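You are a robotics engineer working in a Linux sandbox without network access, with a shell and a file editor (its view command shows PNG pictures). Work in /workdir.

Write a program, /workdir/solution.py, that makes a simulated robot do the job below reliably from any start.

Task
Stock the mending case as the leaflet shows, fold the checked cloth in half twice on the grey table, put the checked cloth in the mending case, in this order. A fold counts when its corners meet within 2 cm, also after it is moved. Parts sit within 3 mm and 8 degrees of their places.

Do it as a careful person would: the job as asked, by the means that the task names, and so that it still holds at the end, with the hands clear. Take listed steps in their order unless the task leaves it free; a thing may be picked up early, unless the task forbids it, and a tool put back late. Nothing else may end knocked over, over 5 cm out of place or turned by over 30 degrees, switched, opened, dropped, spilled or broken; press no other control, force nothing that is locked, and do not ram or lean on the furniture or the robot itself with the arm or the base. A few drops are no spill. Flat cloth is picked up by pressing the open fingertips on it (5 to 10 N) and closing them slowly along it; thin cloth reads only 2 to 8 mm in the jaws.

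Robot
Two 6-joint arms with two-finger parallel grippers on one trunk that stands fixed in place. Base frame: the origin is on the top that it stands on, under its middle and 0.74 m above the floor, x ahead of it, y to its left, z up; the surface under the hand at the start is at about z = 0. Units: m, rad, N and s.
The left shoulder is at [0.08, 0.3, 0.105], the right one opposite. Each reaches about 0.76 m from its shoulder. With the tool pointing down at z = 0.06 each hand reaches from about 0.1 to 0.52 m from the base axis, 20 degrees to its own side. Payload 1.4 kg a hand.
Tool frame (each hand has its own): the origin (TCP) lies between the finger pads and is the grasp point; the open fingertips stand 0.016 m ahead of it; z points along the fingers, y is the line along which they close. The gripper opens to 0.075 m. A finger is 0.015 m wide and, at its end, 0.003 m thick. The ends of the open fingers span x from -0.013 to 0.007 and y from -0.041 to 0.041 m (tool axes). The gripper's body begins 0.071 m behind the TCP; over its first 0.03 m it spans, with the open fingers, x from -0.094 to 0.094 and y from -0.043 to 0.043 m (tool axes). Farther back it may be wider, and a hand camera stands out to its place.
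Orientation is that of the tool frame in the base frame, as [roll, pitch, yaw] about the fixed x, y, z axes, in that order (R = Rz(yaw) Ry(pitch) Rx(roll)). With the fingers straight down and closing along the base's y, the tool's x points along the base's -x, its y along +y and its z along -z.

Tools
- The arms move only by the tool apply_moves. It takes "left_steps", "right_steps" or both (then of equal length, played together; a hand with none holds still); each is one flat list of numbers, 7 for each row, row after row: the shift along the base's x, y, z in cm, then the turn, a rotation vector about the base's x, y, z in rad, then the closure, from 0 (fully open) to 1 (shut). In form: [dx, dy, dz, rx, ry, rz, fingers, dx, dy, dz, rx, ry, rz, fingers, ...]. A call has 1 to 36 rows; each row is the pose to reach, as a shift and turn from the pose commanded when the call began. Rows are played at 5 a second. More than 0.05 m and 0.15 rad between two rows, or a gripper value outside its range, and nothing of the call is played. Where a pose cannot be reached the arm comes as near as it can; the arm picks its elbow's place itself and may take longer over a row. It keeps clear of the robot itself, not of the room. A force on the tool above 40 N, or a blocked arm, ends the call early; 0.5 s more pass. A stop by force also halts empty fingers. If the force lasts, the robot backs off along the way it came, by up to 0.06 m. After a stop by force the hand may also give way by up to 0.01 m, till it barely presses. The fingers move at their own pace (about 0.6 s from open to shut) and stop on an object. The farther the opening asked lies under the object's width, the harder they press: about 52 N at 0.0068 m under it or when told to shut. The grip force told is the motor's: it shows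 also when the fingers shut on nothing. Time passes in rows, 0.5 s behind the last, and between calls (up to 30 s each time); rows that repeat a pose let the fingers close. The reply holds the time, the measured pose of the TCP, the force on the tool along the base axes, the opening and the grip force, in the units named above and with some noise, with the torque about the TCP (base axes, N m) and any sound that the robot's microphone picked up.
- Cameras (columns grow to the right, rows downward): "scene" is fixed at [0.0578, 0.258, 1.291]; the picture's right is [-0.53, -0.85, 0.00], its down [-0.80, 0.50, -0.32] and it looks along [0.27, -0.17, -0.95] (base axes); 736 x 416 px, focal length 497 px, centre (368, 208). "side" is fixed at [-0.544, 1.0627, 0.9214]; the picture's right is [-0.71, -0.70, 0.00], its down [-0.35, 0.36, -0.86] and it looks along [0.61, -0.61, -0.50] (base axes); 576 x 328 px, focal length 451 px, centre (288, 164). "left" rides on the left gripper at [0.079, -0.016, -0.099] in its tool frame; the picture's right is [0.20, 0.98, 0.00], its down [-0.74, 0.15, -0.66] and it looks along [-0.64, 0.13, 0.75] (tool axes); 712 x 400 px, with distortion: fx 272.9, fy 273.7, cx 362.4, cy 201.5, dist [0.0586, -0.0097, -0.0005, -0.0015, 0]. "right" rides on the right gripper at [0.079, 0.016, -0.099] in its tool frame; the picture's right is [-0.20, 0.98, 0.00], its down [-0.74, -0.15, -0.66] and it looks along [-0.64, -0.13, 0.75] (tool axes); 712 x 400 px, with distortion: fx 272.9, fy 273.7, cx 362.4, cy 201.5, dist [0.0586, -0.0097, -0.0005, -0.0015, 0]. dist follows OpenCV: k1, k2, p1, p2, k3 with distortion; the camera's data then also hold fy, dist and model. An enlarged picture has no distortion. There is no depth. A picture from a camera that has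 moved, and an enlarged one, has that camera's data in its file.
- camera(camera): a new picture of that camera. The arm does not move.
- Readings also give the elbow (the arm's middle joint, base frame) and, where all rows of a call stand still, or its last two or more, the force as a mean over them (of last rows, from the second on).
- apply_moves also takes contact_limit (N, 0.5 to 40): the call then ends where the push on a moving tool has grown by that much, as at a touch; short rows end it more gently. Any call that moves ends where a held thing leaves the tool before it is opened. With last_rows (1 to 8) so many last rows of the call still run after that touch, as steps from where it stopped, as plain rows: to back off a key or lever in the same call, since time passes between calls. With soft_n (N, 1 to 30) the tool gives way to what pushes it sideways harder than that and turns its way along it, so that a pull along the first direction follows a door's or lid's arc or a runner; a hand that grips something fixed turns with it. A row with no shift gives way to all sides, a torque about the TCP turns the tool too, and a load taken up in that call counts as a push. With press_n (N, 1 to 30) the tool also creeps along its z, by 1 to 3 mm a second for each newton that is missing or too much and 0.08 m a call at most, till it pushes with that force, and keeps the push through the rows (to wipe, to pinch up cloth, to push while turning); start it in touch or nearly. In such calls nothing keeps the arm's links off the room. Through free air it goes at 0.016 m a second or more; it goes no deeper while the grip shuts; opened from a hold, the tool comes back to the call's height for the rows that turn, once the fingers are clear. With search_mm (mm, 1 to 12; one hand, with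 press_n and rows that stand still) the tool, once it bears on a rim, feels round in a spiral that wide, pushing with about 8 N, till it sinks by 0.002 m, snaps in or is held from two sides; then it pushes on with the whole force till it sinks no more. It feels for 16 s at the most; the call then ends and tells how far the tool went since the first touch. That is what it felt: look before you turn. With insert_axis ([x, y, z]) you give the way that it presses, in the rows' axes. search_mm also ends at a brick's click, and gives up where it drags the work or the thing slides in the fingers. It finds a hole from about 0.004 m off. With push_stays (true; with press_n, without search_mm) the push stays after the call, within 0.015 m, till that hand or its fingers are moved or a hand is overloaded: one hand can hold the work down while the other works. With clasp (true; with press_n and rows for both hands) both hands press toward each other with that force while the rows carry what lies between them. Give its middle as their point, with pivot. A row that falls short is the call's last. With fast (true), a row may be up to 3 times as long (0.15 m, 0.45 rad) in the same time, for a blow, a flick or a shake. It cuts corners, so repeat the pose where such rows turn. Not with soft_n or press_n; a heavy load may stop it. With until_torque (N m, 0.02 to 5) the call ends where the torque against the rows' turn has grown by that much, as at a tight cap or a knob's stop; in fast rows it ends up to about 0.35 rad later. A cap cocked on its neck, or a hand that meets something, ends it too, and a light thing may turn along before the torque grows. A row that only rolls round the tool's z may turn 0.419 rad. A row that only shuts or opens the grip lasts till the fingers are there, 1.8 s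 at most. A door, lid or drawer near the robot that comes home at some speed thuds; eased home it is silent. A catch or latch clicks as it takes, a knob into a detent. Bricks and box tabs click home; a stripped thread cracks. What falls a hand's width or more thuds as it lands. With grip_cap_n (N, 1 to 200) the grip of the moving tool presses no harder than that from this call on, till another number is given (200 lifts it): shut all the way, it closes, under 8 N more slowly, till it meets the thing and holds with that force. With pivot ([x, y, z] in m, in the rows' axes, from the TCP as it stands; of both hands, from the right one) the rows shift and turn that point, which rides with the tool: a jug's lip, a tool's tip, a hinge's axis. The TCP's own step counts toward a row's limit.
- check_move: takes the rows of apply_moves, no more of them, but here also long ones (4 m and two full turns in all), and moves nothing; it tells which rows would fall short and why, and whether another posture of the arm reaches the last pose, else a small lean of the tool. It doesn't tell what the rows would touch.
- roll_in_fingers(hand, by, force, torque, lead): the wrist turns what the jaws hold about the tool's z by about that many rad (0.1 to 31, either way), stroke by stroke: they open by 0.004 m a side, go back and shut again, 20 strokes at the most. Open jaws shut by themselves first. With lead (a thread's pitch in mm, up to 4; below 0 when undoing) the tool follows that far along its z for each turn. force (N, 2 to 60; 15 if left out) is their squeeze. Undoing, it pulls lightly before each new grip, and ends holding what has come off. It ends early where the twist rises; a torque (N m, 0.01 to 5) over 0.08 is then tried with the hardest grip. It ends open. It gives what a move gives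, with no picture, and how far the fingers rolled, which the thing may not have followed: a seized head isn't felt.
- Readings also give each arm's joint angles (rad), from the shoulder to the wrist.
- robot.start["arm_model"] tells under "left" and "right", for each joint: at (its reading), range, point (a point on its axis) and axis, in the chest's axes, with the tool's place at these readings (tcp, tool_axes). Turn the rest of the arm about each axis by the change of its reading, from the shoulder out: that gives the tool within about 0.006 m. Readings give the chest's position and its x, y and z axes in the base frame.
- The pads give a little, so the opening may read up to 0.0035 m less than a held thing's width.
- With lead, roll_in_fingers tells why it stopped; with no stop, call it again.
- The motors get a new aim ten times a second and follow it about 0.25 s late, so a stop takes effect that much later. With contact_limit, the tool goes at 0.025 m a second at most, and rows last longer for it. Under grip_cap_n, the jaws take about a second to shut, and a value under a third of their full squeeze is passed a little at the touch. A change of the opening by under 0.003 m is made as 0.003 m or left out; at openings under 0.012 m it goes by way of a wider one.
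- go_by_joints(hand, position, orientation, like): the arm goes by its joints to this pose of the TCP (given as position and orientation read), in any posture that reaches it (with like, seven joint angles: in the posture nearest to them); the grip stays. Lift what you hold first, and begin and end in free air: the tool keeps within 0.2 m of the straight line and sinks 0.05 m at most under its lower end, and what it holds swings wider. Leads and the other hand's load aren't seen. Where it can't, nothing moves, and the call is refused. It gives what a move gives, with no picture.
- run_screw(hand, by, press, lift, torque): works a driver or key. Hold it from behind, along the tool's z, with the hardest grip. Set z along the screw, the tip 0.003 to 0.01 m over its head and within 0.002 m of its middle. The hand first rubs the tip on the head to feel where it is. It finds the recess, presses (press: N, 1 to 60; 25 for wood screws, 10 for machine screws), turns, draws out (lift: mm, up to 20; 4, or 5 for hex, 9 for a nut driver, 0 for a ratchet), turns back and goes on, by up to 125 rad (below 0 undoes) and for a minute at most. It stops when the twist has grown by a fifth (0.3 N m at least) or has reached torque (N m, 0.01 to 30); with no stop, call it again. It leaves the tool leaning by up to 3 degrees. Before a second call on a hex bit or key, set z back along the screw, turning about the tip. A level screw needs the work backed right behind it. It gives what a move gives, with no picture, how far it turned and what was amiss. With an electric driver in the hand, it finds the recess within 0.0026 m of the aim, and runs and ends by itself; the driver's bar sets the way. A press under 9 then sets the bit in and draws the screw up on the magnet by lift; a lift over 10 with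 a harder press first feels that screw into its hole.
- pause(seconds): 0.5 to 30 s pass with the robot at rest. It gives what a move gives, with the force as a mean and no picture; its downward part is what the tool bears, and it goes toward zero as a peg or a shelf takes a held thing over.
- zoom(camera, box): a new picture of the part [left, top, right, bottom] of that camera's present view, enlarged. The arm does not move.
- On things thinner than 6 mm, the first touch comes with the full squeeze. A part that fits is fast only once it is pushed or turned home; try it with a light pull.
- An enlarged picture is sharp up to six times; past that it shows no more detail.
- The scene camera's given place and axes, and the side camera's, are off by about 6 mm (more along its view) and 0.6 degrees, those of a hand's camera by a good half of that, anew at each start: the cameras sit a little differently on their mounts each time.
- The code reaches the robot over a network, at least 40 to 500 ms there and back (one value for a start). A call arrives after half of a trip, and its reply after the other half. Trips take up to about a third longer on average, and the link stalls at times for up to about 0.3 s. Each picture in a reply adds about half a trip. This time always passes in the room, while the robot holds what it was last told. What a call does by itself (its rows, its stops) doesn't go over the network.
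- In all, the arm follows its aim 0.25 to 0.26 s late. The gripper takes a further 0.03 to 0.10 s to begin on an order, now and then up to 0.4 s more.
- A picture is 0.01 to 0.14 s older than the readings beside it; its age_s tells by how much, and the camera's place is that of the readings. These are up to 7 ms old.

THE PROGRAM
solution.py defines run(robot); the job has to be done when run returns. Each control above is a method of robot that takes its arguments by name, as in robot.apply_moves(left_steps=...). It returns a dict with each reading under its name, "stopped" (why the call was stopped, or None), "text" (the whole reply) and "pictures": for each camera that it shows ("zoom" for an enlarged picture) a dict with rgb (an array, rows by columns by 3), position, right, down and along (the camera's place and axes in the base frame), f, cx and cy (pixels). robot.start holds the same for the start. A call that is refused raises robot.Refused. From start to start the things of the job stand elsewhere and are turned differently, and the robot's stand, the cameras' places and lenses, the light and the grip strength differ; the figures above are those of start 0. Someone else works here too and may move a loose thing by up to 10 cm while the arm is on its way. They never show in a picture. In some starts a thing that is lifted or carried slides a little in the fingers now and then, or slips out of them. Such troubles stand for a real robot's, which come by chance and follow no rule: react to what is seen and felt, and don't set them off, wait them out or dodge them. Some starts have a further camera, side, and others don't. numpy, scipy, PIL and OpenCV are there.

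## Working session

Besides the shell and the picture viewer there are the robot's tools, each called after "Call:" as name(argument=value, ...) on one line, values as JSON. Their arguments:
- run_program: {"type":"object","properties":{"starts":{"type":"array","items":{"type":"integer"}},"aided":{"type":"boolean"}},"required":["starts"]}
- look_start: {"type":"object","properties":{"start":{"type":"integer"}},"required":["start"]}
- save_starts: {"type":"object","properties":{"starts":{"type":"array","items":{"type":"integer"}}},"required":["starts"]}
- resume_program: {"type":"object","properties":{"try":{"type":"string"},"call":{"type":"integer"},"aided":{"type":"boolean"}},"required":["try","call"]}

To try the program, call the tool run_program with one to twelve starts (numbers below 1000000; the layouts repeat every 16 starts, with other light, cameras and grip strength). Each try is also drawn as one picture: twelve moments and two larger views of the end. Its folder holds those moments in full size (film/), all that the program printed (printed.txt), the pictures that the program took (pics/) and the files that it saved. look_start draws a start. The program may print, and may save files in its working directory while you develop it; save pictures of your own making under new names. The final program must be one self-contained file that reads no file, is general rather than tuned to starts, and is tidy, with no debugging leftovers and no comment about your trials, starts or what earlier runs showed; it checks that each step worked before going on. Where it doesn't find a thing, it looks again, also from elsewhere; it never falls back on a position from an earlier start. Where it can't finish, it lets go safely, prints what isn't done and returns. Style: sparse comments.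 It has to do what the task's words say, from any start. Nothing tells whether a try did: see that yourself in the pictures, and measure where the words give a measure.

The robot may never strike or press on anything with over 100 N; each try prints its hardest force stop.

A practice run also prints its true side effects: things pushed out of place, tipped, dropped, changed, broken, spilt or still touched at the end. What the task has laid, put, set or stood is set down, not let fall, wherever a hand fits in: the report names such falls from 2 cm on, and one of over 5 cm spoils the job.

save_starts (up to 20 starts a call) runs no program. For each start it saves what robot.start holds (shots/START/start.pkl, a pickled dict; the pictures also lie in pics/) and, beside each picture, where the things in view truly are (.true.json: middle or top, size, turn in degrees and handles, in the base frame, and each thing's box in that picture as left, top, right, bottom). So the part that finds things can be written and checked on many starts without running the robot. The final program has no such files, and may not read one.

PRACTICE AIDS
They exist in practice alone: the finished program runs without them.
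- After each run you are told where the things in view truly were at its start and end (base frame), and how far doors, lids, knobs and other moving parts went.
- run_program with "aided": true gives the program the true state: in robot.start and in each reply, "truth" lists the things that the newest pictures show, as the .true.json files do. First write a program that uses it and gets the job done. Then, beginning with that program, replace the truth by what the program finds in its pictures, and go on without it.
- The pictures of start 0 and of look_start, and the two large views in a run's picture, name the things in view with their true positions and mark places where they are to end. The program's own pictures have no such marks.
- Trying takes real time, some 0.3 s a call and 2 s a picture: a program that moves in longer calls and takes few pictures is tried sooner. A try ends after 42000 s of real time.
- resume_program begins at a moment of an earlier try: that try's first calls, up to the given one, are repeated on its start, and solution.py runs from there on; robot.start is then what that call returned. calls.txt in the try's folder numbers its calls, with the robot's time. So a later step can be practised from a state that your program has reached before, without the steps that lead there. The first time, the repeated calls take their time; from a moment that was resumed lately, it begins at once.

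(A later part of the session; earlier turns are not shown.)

Call:
run_program(starts=[0,13,157,189,45,61,109,125,141,173,2,6], aided=true)

```text
start 0: the program ran to its end; ended at 430 s after 218 calls; force stops 0; side effects: none; picture: runs/157_start0/film.png
truly, at the start (base frame, m): cotton spool middle [0.608, -0.289, 0.017], turned -85.0 degrees; cotton spool middle [0.57, -0.341, 0.017], turned -99.0 degrees; cotton spool middle [0.171, -0.197, 0.017], turned 55.0 degrees; cotton spool middle [0.337, -0.315, 0.017], turned 88.0 degrees; cotton spool middle [0.617, -0.213, 0.017], turned -111.0 degrees; pin pot middle [0.293, -0.381, 0.013], turned 149.0 degrees; thimble middle [0.333, -0.47, 0.011], turned -112.0 degrees; needle tube middle [0.398, -0.299, 0.031], turned 33.0 degrees; tape measure middle [0.475, -0.467, 0.008], turned -158.0 degrees; checked cloth middle [0.386, 0.232, 0.001], its own corners [[0.227, 0.417, 0.002], [0.205, 0.084, 0.001], [0.536, 0.055, 0.001], [0.559, 0.388, 0.001]], 100% lying open; grey table top [0.348, 0.08, 0.0], turned -90.0 degrees; mending case top [0.441, -0.142, 0.005], turned -90.0 degrees; mending case middle [0.398, -0.142, 0.017], turned -90.0 degrees; mending kit leaflet middle [0.647, 0.203, 0.143], turned -90.0 degrees
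truly, at the end (base frame, m): cotton spool middle [0.608, -0.289, 0.017], turned -85.0 degrees; cotton spool middle [0.57, -0.341, 0.017], turned -99.0 degrees; cotton spool middle [0.171, -0.197, 0.017], turned 55.0 degrees; cotton spool middle [0.337, -0.315, 0.017], turned 88.0 degrees; cotton spool middle [0.617, -0.213, 0.017], turned -111.0 degrees; pin pot middle [0.293, -0.381, 0.013], turned 149.0 degrees; needle tube middle [0.398, -0.299, 0.031], turned 33.0 degrees; tape measure middle [0.475, -0.467, 0.008], turned -158.0 degrees; checked cloth middle [0.342, 0.181, 0.007], its own corners [[0.387, 0.225, 0.008], [0.293, 0.08, 0.001], [0.284, 0.082, 0.001], [0.273, 0.084, 0.019]], 27% lying open; grey table top [0.348, 0.08, 0.0], turned -90.0 degrees; mending case top [0.441, -0.142, 0.005], turned -90.0 degrees; mending case middle [0.398, -0.142, 0.017], turned -90.0 degrees

start 13: the program ran to its end; ended at 310 s after 189 calls; force stops 0; side effects: none; picture: runs/157_start13/film.png
truly, at the start (base frame, m): cotton spool middle [0.056, -0.473, 0.017], turned -27.0 degrees; cotton spool middle [0.288, -0.62, 0.017], turned 107.0 degrees; cotton spool middle [0.468, -0.498, 0.017], turned 150.0 degrees; cotton spool middle [0.14, -0.47, 0.017], turned 128.0 degrees; cotton spool middle [0.198, -0.545, 0.017], turned -156.0 degrees; pin pot middle [0.396, -0.567, 0.013], turned 113.0 degrees; thimble middle [0.585, -0.343, 0.011], turned 150.0 degrees; needle tube middle [0.487, -0.581, 0.031], turned -117.0 degrees; tape measure middle [0.256, -0.475, 0.008], turned 70.0 degrees; checked cloth middle [0.334, 0.066, 0.001], its own corners [[0.168, 0.244, 0.002], [0.159, -0.089, 0.001], [0.491, -0.105, 0.001], [0.5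, 0.229, 0.001]], 100% lying open; grey table top [0.298, -0.07, 0.0], turned -90.0 degrees; mending case top [0.391, -0.292, 0.005], turned -90.0 degrees; mending kit leaflet middle [0.613, 0.055, 0.143], turned -87.0 degrees
truly, at the end (base frame, m): cotton spool middle [0.056, -0.473, 0.017], turned -27.0 degrees; cotton spool middle [0.288, -0.62, 0.017], turned 107.0 degrees; cotton spool middle [0.468, -0.498, 0.017], turned 150.0 degrees; cotton spool middle [0.198, -0.545, 0.017], turned -156.0 degrees; pin pot middle [0.396, -0.567, 0.013], turned 113.0 degrees; thimble middle [0.585, -0.343, 0.011], turned 150.0 degrees; needle tube middle [0.487, -0.581, 0.031], turned -117.0 degrees; tape measure middle [0.256, -0.475, 0.008], turned 70.0 degrees; checked cloth middle [0.321, 0.087, 0.005], its own corners [[0.261, 0.001, 0.01], [0.264, -0.005, 0.001], [0.26, -0.011, 0.001], [0.255, -0.008, 0.013]], 28% lying open; grey table top [0.298, -0.07, 0.0], turned -90.0 degrees; mending case top [0.391, -0.292, 0.005], turned -90.0 degrees; mending case middle [0.348, -0.292, 0.017], turned -90.0 degrees; mending kit leaflet middle [0.613, 0.055, 0.143], turned -87.0 degrees

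start 157: the program ran to its end; ended at 297 s after 186 calls; force stops 0; side effects: none; picture: runs/157_start157/film.png
truly, at the start (base frame, m): cotton spool middle [0.056, -0.473, 0.017], turned -27.0 degrees; cotton spool middle [0.288, -0.62, 0.017], turned 107.0 degrees; cotton spool middle [0.468, -0.498, 0.017], turned 150.0 degrees; cotton spool middle [0.14, -0.47, 0.017], turned 128.0 degrees; cotton spool middle [0.198, -0.545, 0.017], turned -156.0 degrees; pin pot middle [0.396, -0.567, 0.013], turned 113.0 degrees; thimble middle [0.585, -0.343, 0.011], turned 150.0 degrees; needle tube middle [0.487, -0.581, 0.031], turned -117.0 degrees; tape measure middle [0.256, -0.475, 0.008], turned 70.0 degrees; checked cloth middle [0.334, 0.066, 0.001], its own corners [[0.168, 0.244, 0.002], [0.159, -0.089, 0.001], [0.491, -0.105, 0.001], [0.5, 0.229, 0.001]], 100% lying open; grey table top [0.298, -0.07, 0.0], turned -90.0 degrees; mending case top [0.391, -0.292, 0.005], turned -90.0 degrees; mending kit leaflet middle [0.613, 0.055, 0.143], turned -87.0 degrees; mending case middle [0.348, -0.292, 0.017], turned -90.0 degrees
truly, at the end (base frame, m): cotton spool middle [0.056, -0.473, 0.017], turned -27.0 degrees; cotton spool middle [0.288, -0.62, 0.017], turned 107.0 degrees; cotton spool middle [0.468, -0.498, 0.017], turned 150.0 degrees; cotton spool middle [0.14, -0.47, 0.017], turned 128.0 degrees; cotton spool middle [0.198, -0.545, 0.017], turned -156.0 degrees; pin pot middle [0.396, -0.567, 0.013], turned 113.0 degrees; thimble middle [0.585, -0.343, 0.011], turned 150.0 degrees; needle tube middle [0.487, -0.581, 0.031], turned -117.0 degrees; tape measure middle [0.256, -0.475, 0.008], turned 70.0 degrees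; checked cloth middle [0.359, 0.076, 0.006], its own corners [[0.41, 0.127, 0.015], [0.282, -0.006, 0.001], [0.275, -0.004, 0.002], [0.278, -0.006, 0.022]], 28% lying open; grey table top [0.298, -0.07, 0.0], turned -90.0 degrees; mending case top [0.391, -0.292, 0.005], turned -90.0 degrees; mending case middle [0.348, -0.292, 0.017], turned -90.0 degrees; mending kit leaflet middle [0.613, 0.055, 0.143], turned -87.0 degrees

start 189: the program ran to its end; ended at 305 s after 189 calls; force stops 0; side effects: none; picture: runs/157_start189/film.png
truly, at the start (base frame, m): cotton spool middle [0.056, -0.473, 0.017], turned -27.0 degrees; cotton spool middle [0.288, -0.62, 0.017], turned 107.0 degrees; cotton spool middle [0.468, -0.498, 0.017], turned 150.0 degrees; cotton spool middle [0.14, -0.47, 0.017], turned 128.0 degrees; cotton spool middle [0.198, -0.545, 0.017], turned -156.0 degrees; pin pot middle [0.396, -0.567, 0.013], turned 113.0 degrees; thimble middle [0.585, -0.343, 0.011], turned 150.0 degrees; needle tube middle [0.487, -0.581, 0.031], turned -117.0 degrees; tape measure middle [0.256, -0.475, 0.008], turned 70.0 degrees; checked cloth middle [0.334, 0.066, 0.001], its own corners [[0.168, 0.244, 0.002], [0.159, -0.089, 0.001], [0.491, -0.105, 0.001], [0.5, 0.229, 0.001]], 100% lying open; grey table top [0.298, -0.07, 0.0], turned -90.0 degrees; mending case top [0.391, -0.292, 0.005], turned -90.0 degrees; mending kit leaflet middle [0.613, 0.055, 0.143], turned -87.0 degrees; mending case middle [0.348, -0.292, 0.017], turned -90.0 degrees
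truly, at the end (base frame, m): cotton spool middle [0.056, -0.473, 0.017], turned -27.0 degrees; cotton spool middle [0.288, -0.62, 0.017], turned 107.0 degrees; cotton spool middle [0.468, -0.498, 0.017], turned 150.0 degrees; cotton spool middle [0.14, -0.47, 0.017], turned 128.0 degrees; cotton spool middle [0.198, -0.545, 0.017], turned -156.0 degrees; pin pot middle [0.396, -0.567, 0.013], turned 113.0 degrees; thimble middle [0.585, -0.343, 0.011], turned 150.0 degrees; needle tube middle [0.487, -0.581, 0.031], turned -117.0 degrees; tape measure middle [0.256, -0.475, 0.008], turned 70.0 degrees; checked cloth middle [0.334, 0.087, 0.006], its own corners [[0.385, 0.129, 0.017], [0.258, 0.002, 0.002], [0.257, -0.006, 0.001], [0.246, 0.006, 0.01]], 28% lying open; grey table top [0.298, -0.07, 0.0], turned -90.0 degrees; mending case top [0.391, -0.292, 0.005], turned -90.0 degrees; mending case middle [0.348, -0.292, 0.017], turned -90.0 degrees; mending kit leaflet middle [0.613, 0.055, 0.143], turned -87.0 degrees

start 45: the program ran to its end; ended at 297 s after 189 calls; force stops 0; side effects: none; picture: runs/157_start45/film.png
truly, at the start (base frame, m): cotton spool middle [0.056, -0.473, 0.017], turned -27.0 degrees; cotton spool middle [0.288, -0.62, 0.017], turned 107.0 degrees; cotton spool middle [0.468, -0.498, 0.017], turned 150.0 degrees; cotton spool middle [0.14, -0.47, 0.017], turned 128.0 degrees; cotton spool middle [0.198, -0.545, 0.017], turned -156.0 degrees; pin pot middle [0.396, -0.567, 0.013], turned 113.0 degrees; thimble middle [0.585, -0.343, 0.011], turned 150.0 degrees; needle tube middle [0.487, -0.581, 0.031], turned -117.0 degrees; tape measure middle [0.256, -0.475, 0.008], turned 70.0 degrees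; checked cloth middle [0.334, 0.066, 0.001], its own corners [[0.168, 0.244, 0.002], [0.159, -0.089, 0.001], [0.491, -0.105, 0.001], [0.5, 0.229, 0.001]], 100% lying open; grey table top [0.298, -0.07, 0.0], turned -90.0 degrees; mending case top [0.391, -0.292, 0.005], turned -90.0 degrees; mending kit leaflet middle [0.613, 0.055, 0.143], turned -87.0 degrees
truly, at the end (base frame, m): cotton spool middle [0.056, -0.473, 0.017], turned -27.0 degrees; cotton spool middle [0.288, -0.62, 0.017], turned 107.0 degrees; cotton spool middle [0.468, -0.498, 0.017], turned 150.0 degrees; pin pot middle [0.396, -0.567, 0.013], turned 113.0 degrees; thimble middle [0.585, -0.343, 0.011], turned 150.0 degrees; needle tube middle [0.487, -0.581, 0.031], turned -117.0 degrees; tape measure middle [0.256, -0.475, 0.008], turned 70.0 degrees; checked cloth middle [0.345, 0.086, 0.004], its own corners [[0.276, 0.001, 0.012], [0.28, -0.002, 0.001], [0.271, -0.003, 0.003], [0.273, -0.003, 0.013]], 28% lying open; grey table top [0.298, -0.07, 0.0], turned -90.0 degrees; mending case top [0.391, -0.292, 0.005], turned -90.0 degrees; mending case middle [0.348, -0.292, 0.017], turned -90.0 degrees; mending kit leaflet middle [0.613, 0.055, 0.143], turned -87.0 degrees

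start 61: the program ran to its end; ended at 300 s after 188 calls; force stops 0; side effects: none; picture: runs/157_start61/film.png
truly, at the start (base frame, m): cotton spool middle [0.056, -0.473, 0.017], turned -27.0 degrees; cotton spool middle [0.288, -0.62, 0.017], turned 107.0 degrees; cotton spool middle [0.468, -0.498, 0.017], turned 150.0 degrees; cotton spool middle [0.14, -0.47, 0.017], turned 128.0 degrees; cotton spool middle [0.198, -0.545, 0.017], turned -156.0 degrees; pin pot middle [0.396, -0.567, 0.013], turned 113.0 degrees; thimble middle [0.585, -0.343, 0.011], turned 150.0 degrees; needle tube middle [0.487, -0.581, 0.031], turned -117.0 degrees; tape measure middle [0.256, -0.475, 0.008], turned 70.0 degrees; checked cloth middle [0.334, 0.066, 0.001], its own corners [[0.168, 0.244, 0.002], [0.159, -0.089, 0.001], [0.491, -0.105, 0.001], [0.5, 0.229, 0.001]], 100% lying open; grey table top [0.298, -0.07, 0.0], turned -90.0 degrees; mending case top [0.391, -0.292, 0.005], turned -90.0 degrees; mending kit leaflet middle [0.613, 0.055, 0.143], turned -87.0 degrees
truly, at the end (base frame, m): cotton spool middle [0.056, -0.473, 0.017], turned -27.0 degrees; cotton spool middle [0.288, -0.62, 0.017], turned 107.0 degrees; cotton spool middle [0.468, -0.498, 0.017], turned 150.0 degrees; cotton spool middle [0.14, -0.47, 0.017], turned 128.0 degrees; cotton spool middle [0.198, -0.545, 0.017], turned -156.0 degrees; pin pot middle [0.396, -0.567, 0.013], turned 113.0 degrees; thimble middle [0.585, -0.343, 0.011], turned 150.0 degrees; needle tube middle [0.487, -0.581, 0.031], turned -117.0 degrees; tape measure middle [0.256, -0.475, 0.008], turned 70.0 degrees; checked cloth middle [0.352, 0.091, 0.005], its own corners [[0.289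, -0.001, 0.013], [0.286, 0.004, 0.001], [0.281, 0.006, 0.001], [0.282, 0.002, 0.007]], 28% lying open; grey table top [0.298, -0.07, 0.0], turned -90.0 degrees; mending case top [0.391, -0.292, 0.005], turned -90.0 degrees; mending case middle [0.348, -0.292, 0.017], turned -90.0 degrees; mending kit leaflet middle [0.613, 0.055, 0.143], turned -87.0 degrees

start 109: the program ran to its end; ended at 283 s after 186 calls; force stops 0; side effects: none; picture: runs/157_start109/film.png
truly, at the start (base frame, m): cotton spool middle [0.056, -0.473, 0.017], turned -27.0 degrees; cotton spool middle [0.288, -0.62, 0.017], turned 107.0 degrees; cotton spool middle [0.468, -0.498, 0.017], turned 150.0 degrees; cotton spool middle [0.14, -0.47, 0.017], turned 128.0 degrees; cotton spool middle [0.198, -0.545, 0.017], turned -156.0 degrees; pin pot middle [0.396, -0.567, 0.013], turned 113.0 degrees; thimble middle [0.585, -0.343, 0.011], turned 150.0 degrees; needle tube middle [0.487, -0.581, 0.031], turned -117.0 degrees; tape measure middle [0.256, -0.475, 0.008], turned 70.0 degrees; checked cloth middle [0.334, 0.066, 0.001], its own corners [[0.168, 0.244, 0.002], [0.159, -0.089, 0.001], [0.491, -0.105, 0.001], [0.5, 0.229, 0.001]], 100% lying open; grey table top [0.298, -0.07, 0.0], turned -90.0 degrees; mending case top [0.391, -0.292, 0.005], turned -90.0 degrees; mending kit leaflet middle [0.613, 0.055, 0.143], turned -87.0 degrees
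truly, at the end (base frame, m): cotton spool middle [0.056, -0.473, 0.017], turned -27.0 degrees; cotton spool middle [0.288, -0.62, 0.017], turned 107.0 degrees; cotton spool middle [0.468, -0.498, 0.017], turned 150.0 degrees; cotton spool middle [0.14, -0.47, 0.017], turned 128.0 degrees; cotton spool middle [0.198, -0.545, 0.017], turned -156.0 degrees; pin pot middle [0.396, -0.567, 0.013], turned 113.0 degrees; thimble middle [0.585, -0.343, 0.011], turned 150.0 degrees; needle tube middle [0.487, -0.581, 0.031], turned -117.0 degrees; tape measure middle [0.256, -0.475, 0.008], turned 70.0 degrees; checked cloth middle [0.326, 0.076, 0.005], its own corners [[0.248, -0.004, 0.011], [0.259, -0.007, 0.001], [0.254, -0.01, 0.002], [0.25, -0.01, 0.011]], 27% lying open; grey table top [0.298, -0.07, 0.0], turned -90.0 degrees; mending case top [0.391, -0.292, 0.005], turned -90.0 degrees; mending case middle [0.348, -0.292, 0.017], turned -90.0 degrees; mending kit leaflet middle [0.613, 0.055, 0.143], turned -87.0 degrees

start 125: the program ran to its end; ended at 279 s after 188 calls; force stops 0; side effects: none; picture: runs/157_start125/film.png
truly, at the start (base frame, m): cotton spool middle [0.056, -0.473, 0.017], turned -27.0 degrees; cotton spool middle [0.288, -0.62, 0.017], turned 107.0 degrees; cotton spool middle [0.468, -0.498, 0.017], turned 150.0 degrees; cotton spool middle [0.14, -0.47, 0.017], turned 128.0 degrees; cotton spool middle [0.198, -0.545, 0.017], turned -156.0 degrees; pin pot middle [0.396, -0.567, 0.013], turned 113.0 degrees; thimble middle [0.585, -0.343, 0.011], turned 150.0 degrees; needle tube middle [0.487, -0.581, 0.031], turned -117.0 degrees; tape measure middle [0.256, -0.475, 0.008], turned 70.0 degrees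; checked cloth middle [0.334, 0.066, 0.001], its own corners [[0.168, 0.244, 0.002], [0.159, -0.089, 0.001], [0.491, -0.105, 0.001], [0.5, 0.229, 0.001]], 100% lying open; grey table top [0.298, -0.07, 0.0], turned -90.0 degrees; mending case top [0.391, -0.292, 0.005], turned -90.0 degrees; mending kit leaflet middle [0.613, 0.055, 0.143], turned -87.0 degrees; mending case middle [0.348, -0.292, 0.017], turned -90.0 degrees
truly, at the end (base frame, m): cotton spool middle [0.056, -0.473, 0.017], turned -27.0 degrees; cotton spool middle [0.288, -0.62, 0.017], turned 107.0 degrees; cotton spool middle [0.468, -0.498, 0.017], turned 150.0 degrees; cotton spool middle [0.14, -0.47, 0.017], turned 128.0 degrees; cotton spool middle [0.198, -0.545, 0.017], turned -156.0 degrees; pin pot middle [0.396, -0.567, 0.013], turned 113.0 degrees; thimble middle [0.585, -0.343, 0.011], turned 150.0 degrees; needle tube middle [0.487, -0.581, 0.031], turned -117.0 degrees; tape measure middle [0.256, -0.475, 0.008], turned 70.0 degrees; checked cloth middle [0.326, 0.076, 0.005], its own corners [[0.26, -0.009, 0.013], [0.272, -0.014, 0.001], [0.262, -0.016, 0.002], [0.252, -0.015, 0.01]], 28% lying open; grey table top [0.298, -0.07, 0.0], turned -90.0 degrees; mending case top [0.391, -0.292, 0.005], turned -90.0 degrees; mending case middle [0.348, -0.292, 0.017], turned -90.0 degrees; mending kit leaflet middle [0.613, 0.055, 0.143], turned -87.0 degrees

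start 141: the program ran to its end; ended at 300 s after 190 calls; force stops 0; side effects: none; picture: runs/157_start141/film.png
truly, at the start (base frame, m): cotton spool middle [0.056, -0.473, 0.017], turned -27.0 degrees; cotton spool middle [0.288, -0.62, 0.017], turned 107.0 degrees; cotton spool middle [0.468, -0.498, 0.017], turned 150.0 degrees; cotton spool middle [0.14, -0.47, 0.017], turned 128.0 degrees; cotton spool middle [0.198, -0.545, 0.017], turned -156.0 degrees; pin pot middle [0.396, -0.567, 0.013], turned 113.0 degrees; thimble middle [0.585, -0.343, 0.011], turned 150.0 degrees; needle tube middle [0.487, -0.581, 0.031], turned -117.0 degrees; tape measure middle [0.256, -0.475, 0.008], turned 70.0 degrees; checked cloth middle [0.334, 0.066, 0.001], its own corners [[0.168, 0.244, 0.002], [0.159, -0.089, 0.001], [0.491, -0.105, 0.001], [0.5, 0.229, 0.001]], 100% lying open; grey table top [0.298, -0.07, 0.0], turned -90.0 degrees; mending case top [0.391, -0.292, 0.005], turned -90.0 degrees; mending kit leaflet middle [0.613, 0.055, 0.143], turned -87.0 degrees; mending case middle [0.348, -0.292, 0.017], turned -90.0 degrees
truly, at the end (base frame, m): cotton spool middle [0.056, -0.473, 0.017], turned -27.0 degrees; cotton spool middle [0.288, -0.62, 0.017], turned 107.0 degrees; cotton spool middle [0.468, -0.498, 0.017], turned 150.0 degrees; cotton spool middle [0.198, -0.545, 0.017], turned -156.0 degrees; pin pot middle [0.396, -0.567, 0.013], turned 113.0 degrees; thimble middle [0.585, -0.343, 0.011], turned 150.0 degrees; needle tube middle [0.487, -0.581, 0.031], turned -117.0 degrees; tape measure middle [0.256, -0.475, 0.008], turned 70.0 degrees; checked cloth middle [0.338, 0.09, 0.004], its own corners [[0.265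, 0.015, 0.018], [0.277, 0.002, 0.001], [0.272, -0.002, 0.002], [0.268, 0.019, 0.01]], 28% lying open; grey table top [0.298, -0.07, 0.0], turned -90.0 degrees; mending case top [0.391, -0.292, 0.005], turned -90.0 degrees; mending case middle [0.348, -0.292, 0.017], turned -90.0 degrees; mending kit leaflet middle [0.613, 0.055, 0.143], turned -87.0 degrees

start 173: the program ran to its end; ended at 359 s after 190 calls; force stops 0; side effects: none; picture: runs/157_start173/film.png
truly, at the start (base frame, m): cotton spool middle [0.056, -0.473, 0.017], turned -27.0 degrees; cotton spool middle [0.288, -0.62, 0.017], turned 107.0 degrees; cotton spool middle [0.468, -0.498, 0.017], turned 150.0 degrees; cotton spool middle [0.14, -0.47, 0.017], turned 128.0 degrees; cotton spool middle [0.198, -0.545, 0.017], turned -156.0 degrees; pin pot middle [0.396, -0.567, 0.013], turned 113.0 degrees; thimble middle [0.585, -0.343, 0.011], turned 150.0 degrees; needle tube middle [0.487, -0.581, 0.031], turned -117.0 degrees; tape measure middle [0.256, -0.475, 0.008], turned 70.0 degrees; checked cloth middle [0.334, 0.066, 0.001], its own corners [[0.168, 0.244, 0.002], [0.159, -0.089, 0.001], [0.491, -0.105, 0.001], [0.5, 0.229, 0.001]], 100% lying open; grey table top [0.298, -0.07, 0.0], turned -90.0 degrees; mending case top [0.391, -0.292, 0.005], turned -90.0 degrees; mending kit leaflet middle [0.613, 0.055, 0.143], turned -87.0 degrees; mending case middle [0.348, -0.292, 0.017], turned -90.0 degrees
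truly, at the end (base frame, m): cotton spool middle [0.056, -0.473, 0.017], turned -27.0 degrees; cotton spool middle [0.288, -0.62, 0.017], turned 107.0 degrees; cotton spool middle [0.468, -0.498, 0.017], turned 150.0 degrees; cotton spool middle [0.14, -0.47, 0.017], turned 128.0 degrees; cotton spool middle [0.198, -0.545, 0.017], turned -156.0 degrees; pin pot middle [0.396, -0.567, 0.013], turned 113.0 degrees; thimble middle [0.585, -0.343, 0.011], turned 150.0 degrees; needle tube middle [0.487, -0.581, 0.031], turned -117.0 degrees; tape measure middle [0.256, -0.475, 0.008], turned 70.0 degrees; checked cloth middle [0.335, 0.084, 0.008], its own corners [[0.386, 0.156, 0.023], [0.271, -0.013, 0.001], [0.268, -0.018, 0.001], [0.258, -0.006, 0.012]], 27% lying open; grey table top [0.298, -0.07, 0.0], turned -90.0 degrees; mending case top [0.391, -0.292, 0.005], turned -90.0 degrees; mending case middle [0.348, -0.292, 0.017], turned -90.0 degrees; mending kit leaflet middle [0.613, 0.055, 0.143], turned -87.0 degrees

start 2: the program ran to its end; ended at 309 s after 200 calls; force stops 0; side effects: none; picture: runs/157_start2/film.png
truly, at the start (base frame, m): cotton spool middle [0.306, -0.59, 0.017], turned 42.0 degrees; cotton spool middle [0.118, -0.582, 0.017], turned -128.0 degrees; cotton spool middle [0.396, -0.587, 0.017], turned -150.0 degrees; cotton spool middle [-0.015, -0.398, 0.017], turned 23.0 degrees; cotton spool middle [0.114, -0.524, 0.017], turned 66.0 degrees; pin pot middle [0.403, -0.642, 0.013], turned 72.0 degrees; thimble middle [0.24, -0.616, 0.011], turned 137.0 degrees; needle tube middle [0.537, -0.478, 0.031], turned -17.0 degrees; tape measure middle [0.127, -0.659, 0.008], turned 171.0 degrees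; checked cloth middle [0.277, -0.04, 0.001], its own corners [[0.059, 0.07, 0.002], [0.166, -0.246, 0.001], [0.483, -0.146, 0.001], [0.377, 0.17, 0.001]], 100% lying open; grey table top [0.298, -0.17, 0.0], turned -90.0 degrees; mending case top [0.391, -0.392, 0.005], turned -90.0 degrees; mending case middle [0.348, -0.392, 0.017], turned -90.0 degrees; mending kit leaflet middle [0.613, -0.023, 0.143], turned -88.0 degrees
truly, at the end (base frame, m): cotton spool middle [0.306, -0.59, 0.017], turned 42.0 degrees; cotton spool middle [0.118, -0.582, 0.017], turned -128.0 degrees; cotton spool middle [0.396, -0.587, 0.017], turned -150.0 degrees; cotton spool middle [-0.015, -0.398, 0.017], turned 23.0 degrees; cotton spool middle [0.114, -0.524, 0.017], turned 66.0 degrees; pin pot middle [0.403, -0.642, 0.013], turned 72.0 degrees; thimble middle [0.24, -0.616, 0.011], turned 137.0 degrees; needle tube middle [0.537, -0.478, 0.031], turned -17.0 degrees; tape measure middle [0.127, -0.659, 0.008], turned 171.0 degrees; checked cloth middle [0.324, 0.016, 0.005], its own corners [[0.258, -0.07, 0.011], [0.259, -0.072, 0.001], [0.25, -0.072, 0.002], [0.253, -0.075, 0.01]], 28% lying open; grey table top [0.298, -0.17, 0.0], turned -90.0 degrees; mending case top [0.391, -0.392, 0.005], turned -90.0 degrees; mending case middle [0.348, -0.392, 0.017], turned -90.0 degrees

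start 6: the program ran to its end; ended at 352 s after 236 calls; force stops 0; side effects: none; picture: runs/157_start6/film.png
truly, at the start (base frame, m): cotton spool middle [0.381, -0.362, 0.017], turned -148.0 degrees; cotton spool middle [0.199, -0.219, 0.017], turned 176.0 degrees; cotton spool middle [0.358, -0.48, 0.017], turned -150.0 degrees; cotton spool middle [0.137, -0.377, 0.017], turned 28.0 degrees; cotton spool middle [0.444, -0.449, 0.017], turned 179.0 degrees; pin pot middle [0.237, -0.303, 0.013], turned 19.0 degrees; thimble middle [0.129, -0.243, 0.011], turned -41.0 degrees; needle tube middle [0.496, -0.3, 0.031], turned -67.0 degrees; tape measure middle [0.555, -0.318, 0.008], turned -37.0 degrees; checked cloth middle [0.4, 0.235, 0.001], its own corners [[0.222, 0.401, 0.002], [0.237, 0.067, 0.001], [0.569, 0.076, 0.001], [0.554, 0.409, 0.001]], 100% lying open; grey table top [0.348, 0.08, 0.0], turned -90.0 degrees; mending case top [0.441, -0.142, 0.005], turned -90.0 degrees; mending case middle [0.398, -0.142, 0.017], turned -90.0 degrees; mending kit leaflet middle [0.666, 0.253, 0.143], turned -89.0 degrees
truly, at the end (base frame, m): cotton spool middle [0.381, -0.362, 0.017], turned -148.0 degrees; cotton spool middle [0.199, -0.219, 0.017], turned 176.0 degrees; cotton spool middle [0.358, -0.48, 0.017], turned -150.0 degrees; cotton spool middle [0.137, -0.377, 0.017], turned 28.0 degrees; pin pot middle [0.237, -0.303, 0.013], turned 19.0 degrees; thimble middle [0.129, -0.243, 0.011], turned -41.0 degrees; needle tube middle [0.496, -0.3, 0.031], turned -67.0 degrees; tape measure middle [0.555, -0.318, 0.008], turned -37.0 degrees; checked cloth middle [0.342, 0.181, 0.006], its own corners [[0.288, 0.094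, 0.011], [0.284, 0.088, 0.001], [0.276, 0.091, 0.001], [0.274, 0.089, 0.009]], 27% lying open; grey table top [0.348, 0.08, 0.0], turned -90.0 degrees; mending case top [0.441, -0.142, 0.005], turned -90.0 degrees; mending case middle [0.398, -0.142, 0.017], turned -90.0 degrees
```

```bash
cd /workdir && python3 f11.py 157; python3 f12.py 157 r | sed 's/ 0.01/ /'; for s in 0 157 189 173; do echo == $s; sed -n '/STATE ready2/,/STATE fold2/p' runs/157_start$s/log.txt | grep -E 'now (pressed|shut|raised)|GAP' | sed -E 's/^[0-9]+ [0-9]+s +//' | cut -c1-170 | head -4; done
```

```text
157/2 dp 30,16 in 33,37 tip -17,3 g 2.8 2.5 sz 10,15 L 16 > 4,2,10 -2,-3,8 M 12
157/125 dp 31,17 in 31,33 tip -17,4 g 3.0 2.6 sz 10,10 L 19 > -7,6,12 -15,0,8 M 21
157/141 dp 32,21 in 32,33 tip -15,3 g 2.7 2.5 sz 10,-2 L 16 > -10,15,16 -6,19,8 M 24
157/13 dp 33,23 in 30,32 tip -10,4 g 2.8 2.0 sz 10,12 L 20 > -1,9,9 -7,0,12 M 15
157/61 dp 34,21 in 29,29 tip -16,5 g 3.0 2.7 sz 11,15 L 22 > 6,-6,12 -2,-3,6 M 16
157/6 dp 34,20 in 29,22 tip -21,5 g 4.0 3.2 sz 10,18 L 23 > 8,4,10 -6,0,8 M 15
157/109 dp 35,23 in 31,27 tip -16,4 g 2.2 2.7 sz 14,17 L 16 > -8,4,10 -6,-2,10 M 15
157/45 dp 36,23 in 31,31 tip -13,2 g 2.9 2.9 sz 11,16 L 18 > 0,4,10 -2,0,11 M 13
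0  4 r tilt -50 -53 -37 -22 -8 -11 -21 -18 -28 | x -1 -1 -2 1 3 5 6 | z 3.7 2.9 3.7 3.8 3.6 3.6 3.4 3.1
109  7 r tilt -58 -61 -47 -36 -21 -31 -50 -29 -42 | x -1 -1 -2 -2 -2 3 0 | z 3.0 2.4 2.8 3.1 2.9 2.7 6.2 2.5
125  7 r tilt -50 -59 -44 -28 -18 -29 -45 -41 -41 | x 0 -1 -2 -2 -2 -1 0 | z 3.5 3.7 3.6 3.7 3.5 3.7 3.9 3.5
13  4 r tilt -56 -60 -54 -40 -30 -40 -48 -33 -33 | x 0 -1 -1 -1 0 3 4 | z 4.0 4.1 4.0 3.9 3.8 4.0 4.4 4.4
141  7 r tilt -51 -60 -53 -36 -24 -34 -46 -40 -42 | x -1 -1 -2 -2 -2 -1 2 | z 3.9 3.8 3.9 3.9 3.5 3.8 4.1 3.8
157  4 r tilt -54 -62 -53 -41 -28 -38 -46 -46 -47 | x 0 -1 -1 -1 0 1 3 | z 3.4 3.2 3.3 3.5 3.0 3.4 3.2 3.4
173  7 r tilt -57 -60 -50 -32 -19 -31 -43 -45 -42 | x -1 -1 -2 -2 -3 -2 -1 | z 3.6 3.6 3.5 3.8 3.5 3.0 3.6 3.6
189  4 r tilt -56 -60 -47 -38 -24 -37 -47 -37 -37 | x 0 -1 -1 -1 0 2 6 | z 3.7 3.4 3.6 3.6 3.4 4.0 3.8 3.4
2  7 r tilt -59 -56 -40 -25 -9 -26 -44 -36 -42 | x -2 -2 -2 -3 -3 0 0 | z 5.8 5.2 5.5 5.8 5.5 5.7 8.7 5.4
45  4 r tilt -58 -63 -55 -42 -34 -43 -49 -47 -46 | x -1 -1 -2 -2 0 1 3 | z 3.1 3.0 3.0 2.8 2.7 3.0 3.0 2.9
6  7 r tilt -65 -67 -53 -44 -31 -43 -53 -55 -62 | x -1 -2 -2 -3 -3 -4 -4 | z 3.4 3.2 3.1 3.2 3.1 3.2 3.4 3.0
61  4 r tilt -52 -62 -51 -42 -30 -40 -48 -52 -50 | x -1 -1 -2 -2 -1 0 2 | z 3.7 3.5 3.3 3.5 3.2 3.3 3.2 3.4
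== 0
now pressed 461,84,1 131,37,1 122,45,2 447,83,3 | 423,221,2 445,110,3
now shut 468,94,1 142,34,1 134,42,2 452,96,2 | 408,215,3 434,110,3
now raised 470,98,1 142,34,1 134,42,2 448,96,3 | 408,215,9 433,110,9
GAP 3.6 2.2
== 157
now pressed 467,-17,1 136,-38,1 130,-36,5 453,-13,3 | 440,123,2 452,13,2
now shut 455,-17,1 141,-38,1 135,-35,5 453,-3,3 | 427,121,3 437,15,3
now raised 464,-13,1 141,-38,1 135,-35,5 449,-6,5 | 427,121,9 436,15,14
GAP 2.9 1.8
== 189
now pressed 467,-18,1 136,-38,1 132,-42,1 455,-23,1 | 443,124,2 454,12,3
now shut 454,-15,4 145,-40,2 147,-48,1 455,-12,5 | 428,119,2 442,15,3
now raised 465,-10,1 145,-40,2 147,-48,1 452,-14,11 | 427,119,7 442,15,13
GAP 2.7 2.4
== 173
now pressed 466,-17,1 135,-35,1 133,-38,2 455,-19,2 | 441,126,2 452,14,3
now shut 455,-18,1 137,-34,2 135,-37,2 447,-8,4 | 426,123,3 434,18,4
now raised 458,-16,1 137,-34,2 135,-37,2 446,-9,8 | 425,122,10 434,18,10
GAP 2.2 2.5
```

```bash
cd /workdir; python3 - <<'E'
import os,re
from collections import Counter
C=Counter();N=Counter()
for r in sorted(os.listdir('runs')):
    if int(r[:3])<135 or not os.path.exists(f'runs/{r}/log.txt'): continue
    t=open(f'runs/{r}/log.txt').read()
    if 'STATE ready2' not in t: continue
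    t=t[t.index('STATE ready2'):]; t=t[:t.find('STATE fold2')]
    g=re.findall(r'GAP (\S+) (\S+)',t); m=re.findall(r'cloth .*max (\d+)',t); full=re.findall(r'cloth .*',t)
    N[r[:3]]+=1
    if full and '@' not in full[-1]: C[r[:3]]+=1; print('  gross',r,g)
    elif len(g)>1: print(r,g,m[-1:])
print(dict(N))
E
```

```text
  gross 149_start13 [('2.8', '2.6')]
  gross 150_start0 [('0.0', '3.4'), ('0.0', '3.4'), ('0.0', '3.4'), ('0.0', '3.4'), ('0.0', '2.9'), ('0.0', '2.9'), ('0.0', '2.9'), ('0.0', '2.9'), ('0.0', '3.4'), ('0.0', '3.4'), ('0.0', '3.4'), ('0.0', '3.4'), ('0.0', '3.4'), ('0.0', '3.4'), ('0.0', '3.4'), ('0.0', '3.4')]
  gross 152_start125 [('3.0', '1.5')]
  gross 152_start6 [('3.0', '2.0')]
152_start9 [('2.9', '0.2'), ('2.7', '2.7')] ['17']
153_start61 [('3.0', '1.5'), ('3.0', '2.4')] ['35']
  gross 155_start157 [('2.9', '1.9')]
  gross 155_start189 [('3.0', '1.6')]
  gross 157_start0 [('3.6', '2.2')]
  gross 157_start157 [('2.9', '1.8')]
  gross 157_start173 [('2.2', '2.5')]
  gross 157_start189 [('2.7', '2.4')]
{'135': 6, '136': 10, '141': 7, '142': 12, '143': 12, '144': 6, '145': 12, '146': 12, '147': 12, '148': 12, '149': 10, '150': 12, '151': 12, '152': 12, '153': 12, '154': 12, '155': 12, '156': 10, '157': 12}
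```

```bash
cd /workdir && cat > e.py <<'E'
from ed import *
f='7_cloth.py'
sub(f,"""            arms = [arm for arm in self.arms if arm.gap < 1.2 * LAYER]
            if not arms:
                return
        raise Trouble('the fingers did not catch the cloth')
""","""            arms = self.missed()
            if not arms:
                return
        raise Trouble('the fingers did not catch the cloth')

    def missed(self):
        return [arm for arm in self.arms if arm.gap < 1.2 * LAYER]
""")
sub(f,"shifted(tool(arm, 0, gap), self.LEAD * self.onward), PINCH_FORCE)","shifted(tool(arm, 0, gap), self.LEAD * (attempt == 0) * self.onward), PINCH_FORCE)")
sub(f,"""    def track_lying_end(self""","""    def missed(self):
        \"\"\"The right hand has also missed where the lower layer stays behind on the table.\"\"\"
        right = self.rig.right
        self.go(*[(.042, .022)] * 2)
        behind = self.corners[right] + grid(.012 + span(.008, .002), .028 + span(.022, .002)) @ [self.onward, self.inward(right)]
        covered = (cloth_evidence([right.look()], behind) > 0).mean()
        dev('NOTE behind', covered); dev_now(self.rig, 'checked')  #D
        empty = super().missed()
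        arms = [arm for arm in self.arms if arm in empty or arm is right and covered > .25]
        if arms:
            self.go((.024, .014), (.024, .006))
        return arms

    def track_lying_end(self""")
E
python3 e.py; sed -i "s/def pressed(arm, gap, lead=None):/LEAD=self.LEAD*(attempt==0)\n        def pressed(arm, gap, lead=None):/; s/(self.LEAD if lead/(LEAD if lead/; s/share\*self.LEAD/share*LEAD/g" x/c27.py
cat > x/var.py <<'E'
VAR={n:dict(half=.163, LANDING=-.027, LEAD=.015, look=1) for n in (0,157,189,173)}
VAR.update({n:dict(half=.163, LANDING=-.027, LEAD=.003, DEPTHS=(.03,.029)) for n in (2,6,9,13,29,45,61,77)})
E
python3 bx.py x/var.py x/c27.py x/c19.py && timeout 500 python3 -u mock.py 0 2>&1 | grep -v TIGHT | tail -5
```

```text
2571 lines
136 273s  TROUBLE the fingers did not catch the cloth [('persist', 2371), ('fold_twice', 2284), ('fold', 2276), ('make', 2099), ('take_up', 1938)]
213 403s  TROUBLE the fingers did not catch the cloth [('persist', 2371), ('fold_twice', 2284), ('fold', 2276), ('make', 2099), ('take_up', 1938)]
290 533s  TROUBLE the fingers did not catch the cloth [('persist', 2371), ('fold_twice', 2284), ('fold', 2276), ('make', 2099), ('take_up', 1938)]
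367 664s  TROUBLE the fingers did not catch the cloth [('persist', 2371), ('fold_twice', 2284), ('fold', 2276), ('make', 2099), ('take_up', 1938)]
376 672s  CRASH Trouble('the fingers did not catch the cloth') [('run', 2568), ('persist', 2376), ('persist', 2371), ('fold_twice', 2284), ('fold', 2276), ('make', 2099), ('take_up', 1938)]
```

```bash
cd /workdir && grep -n "Fold\|cloth_evidence" mock.py | cut -c1-220
```

```text
36:    G['find_sheet']=fs; G['fit_checks']=lambda v,c,s,r:(1,c[:3,3],c[:3,:2].T); G['margin']=lambda *a:np.random.rand()*.025; G['cloth_evidence']=lambda v,p:np.ones(len(p))
```

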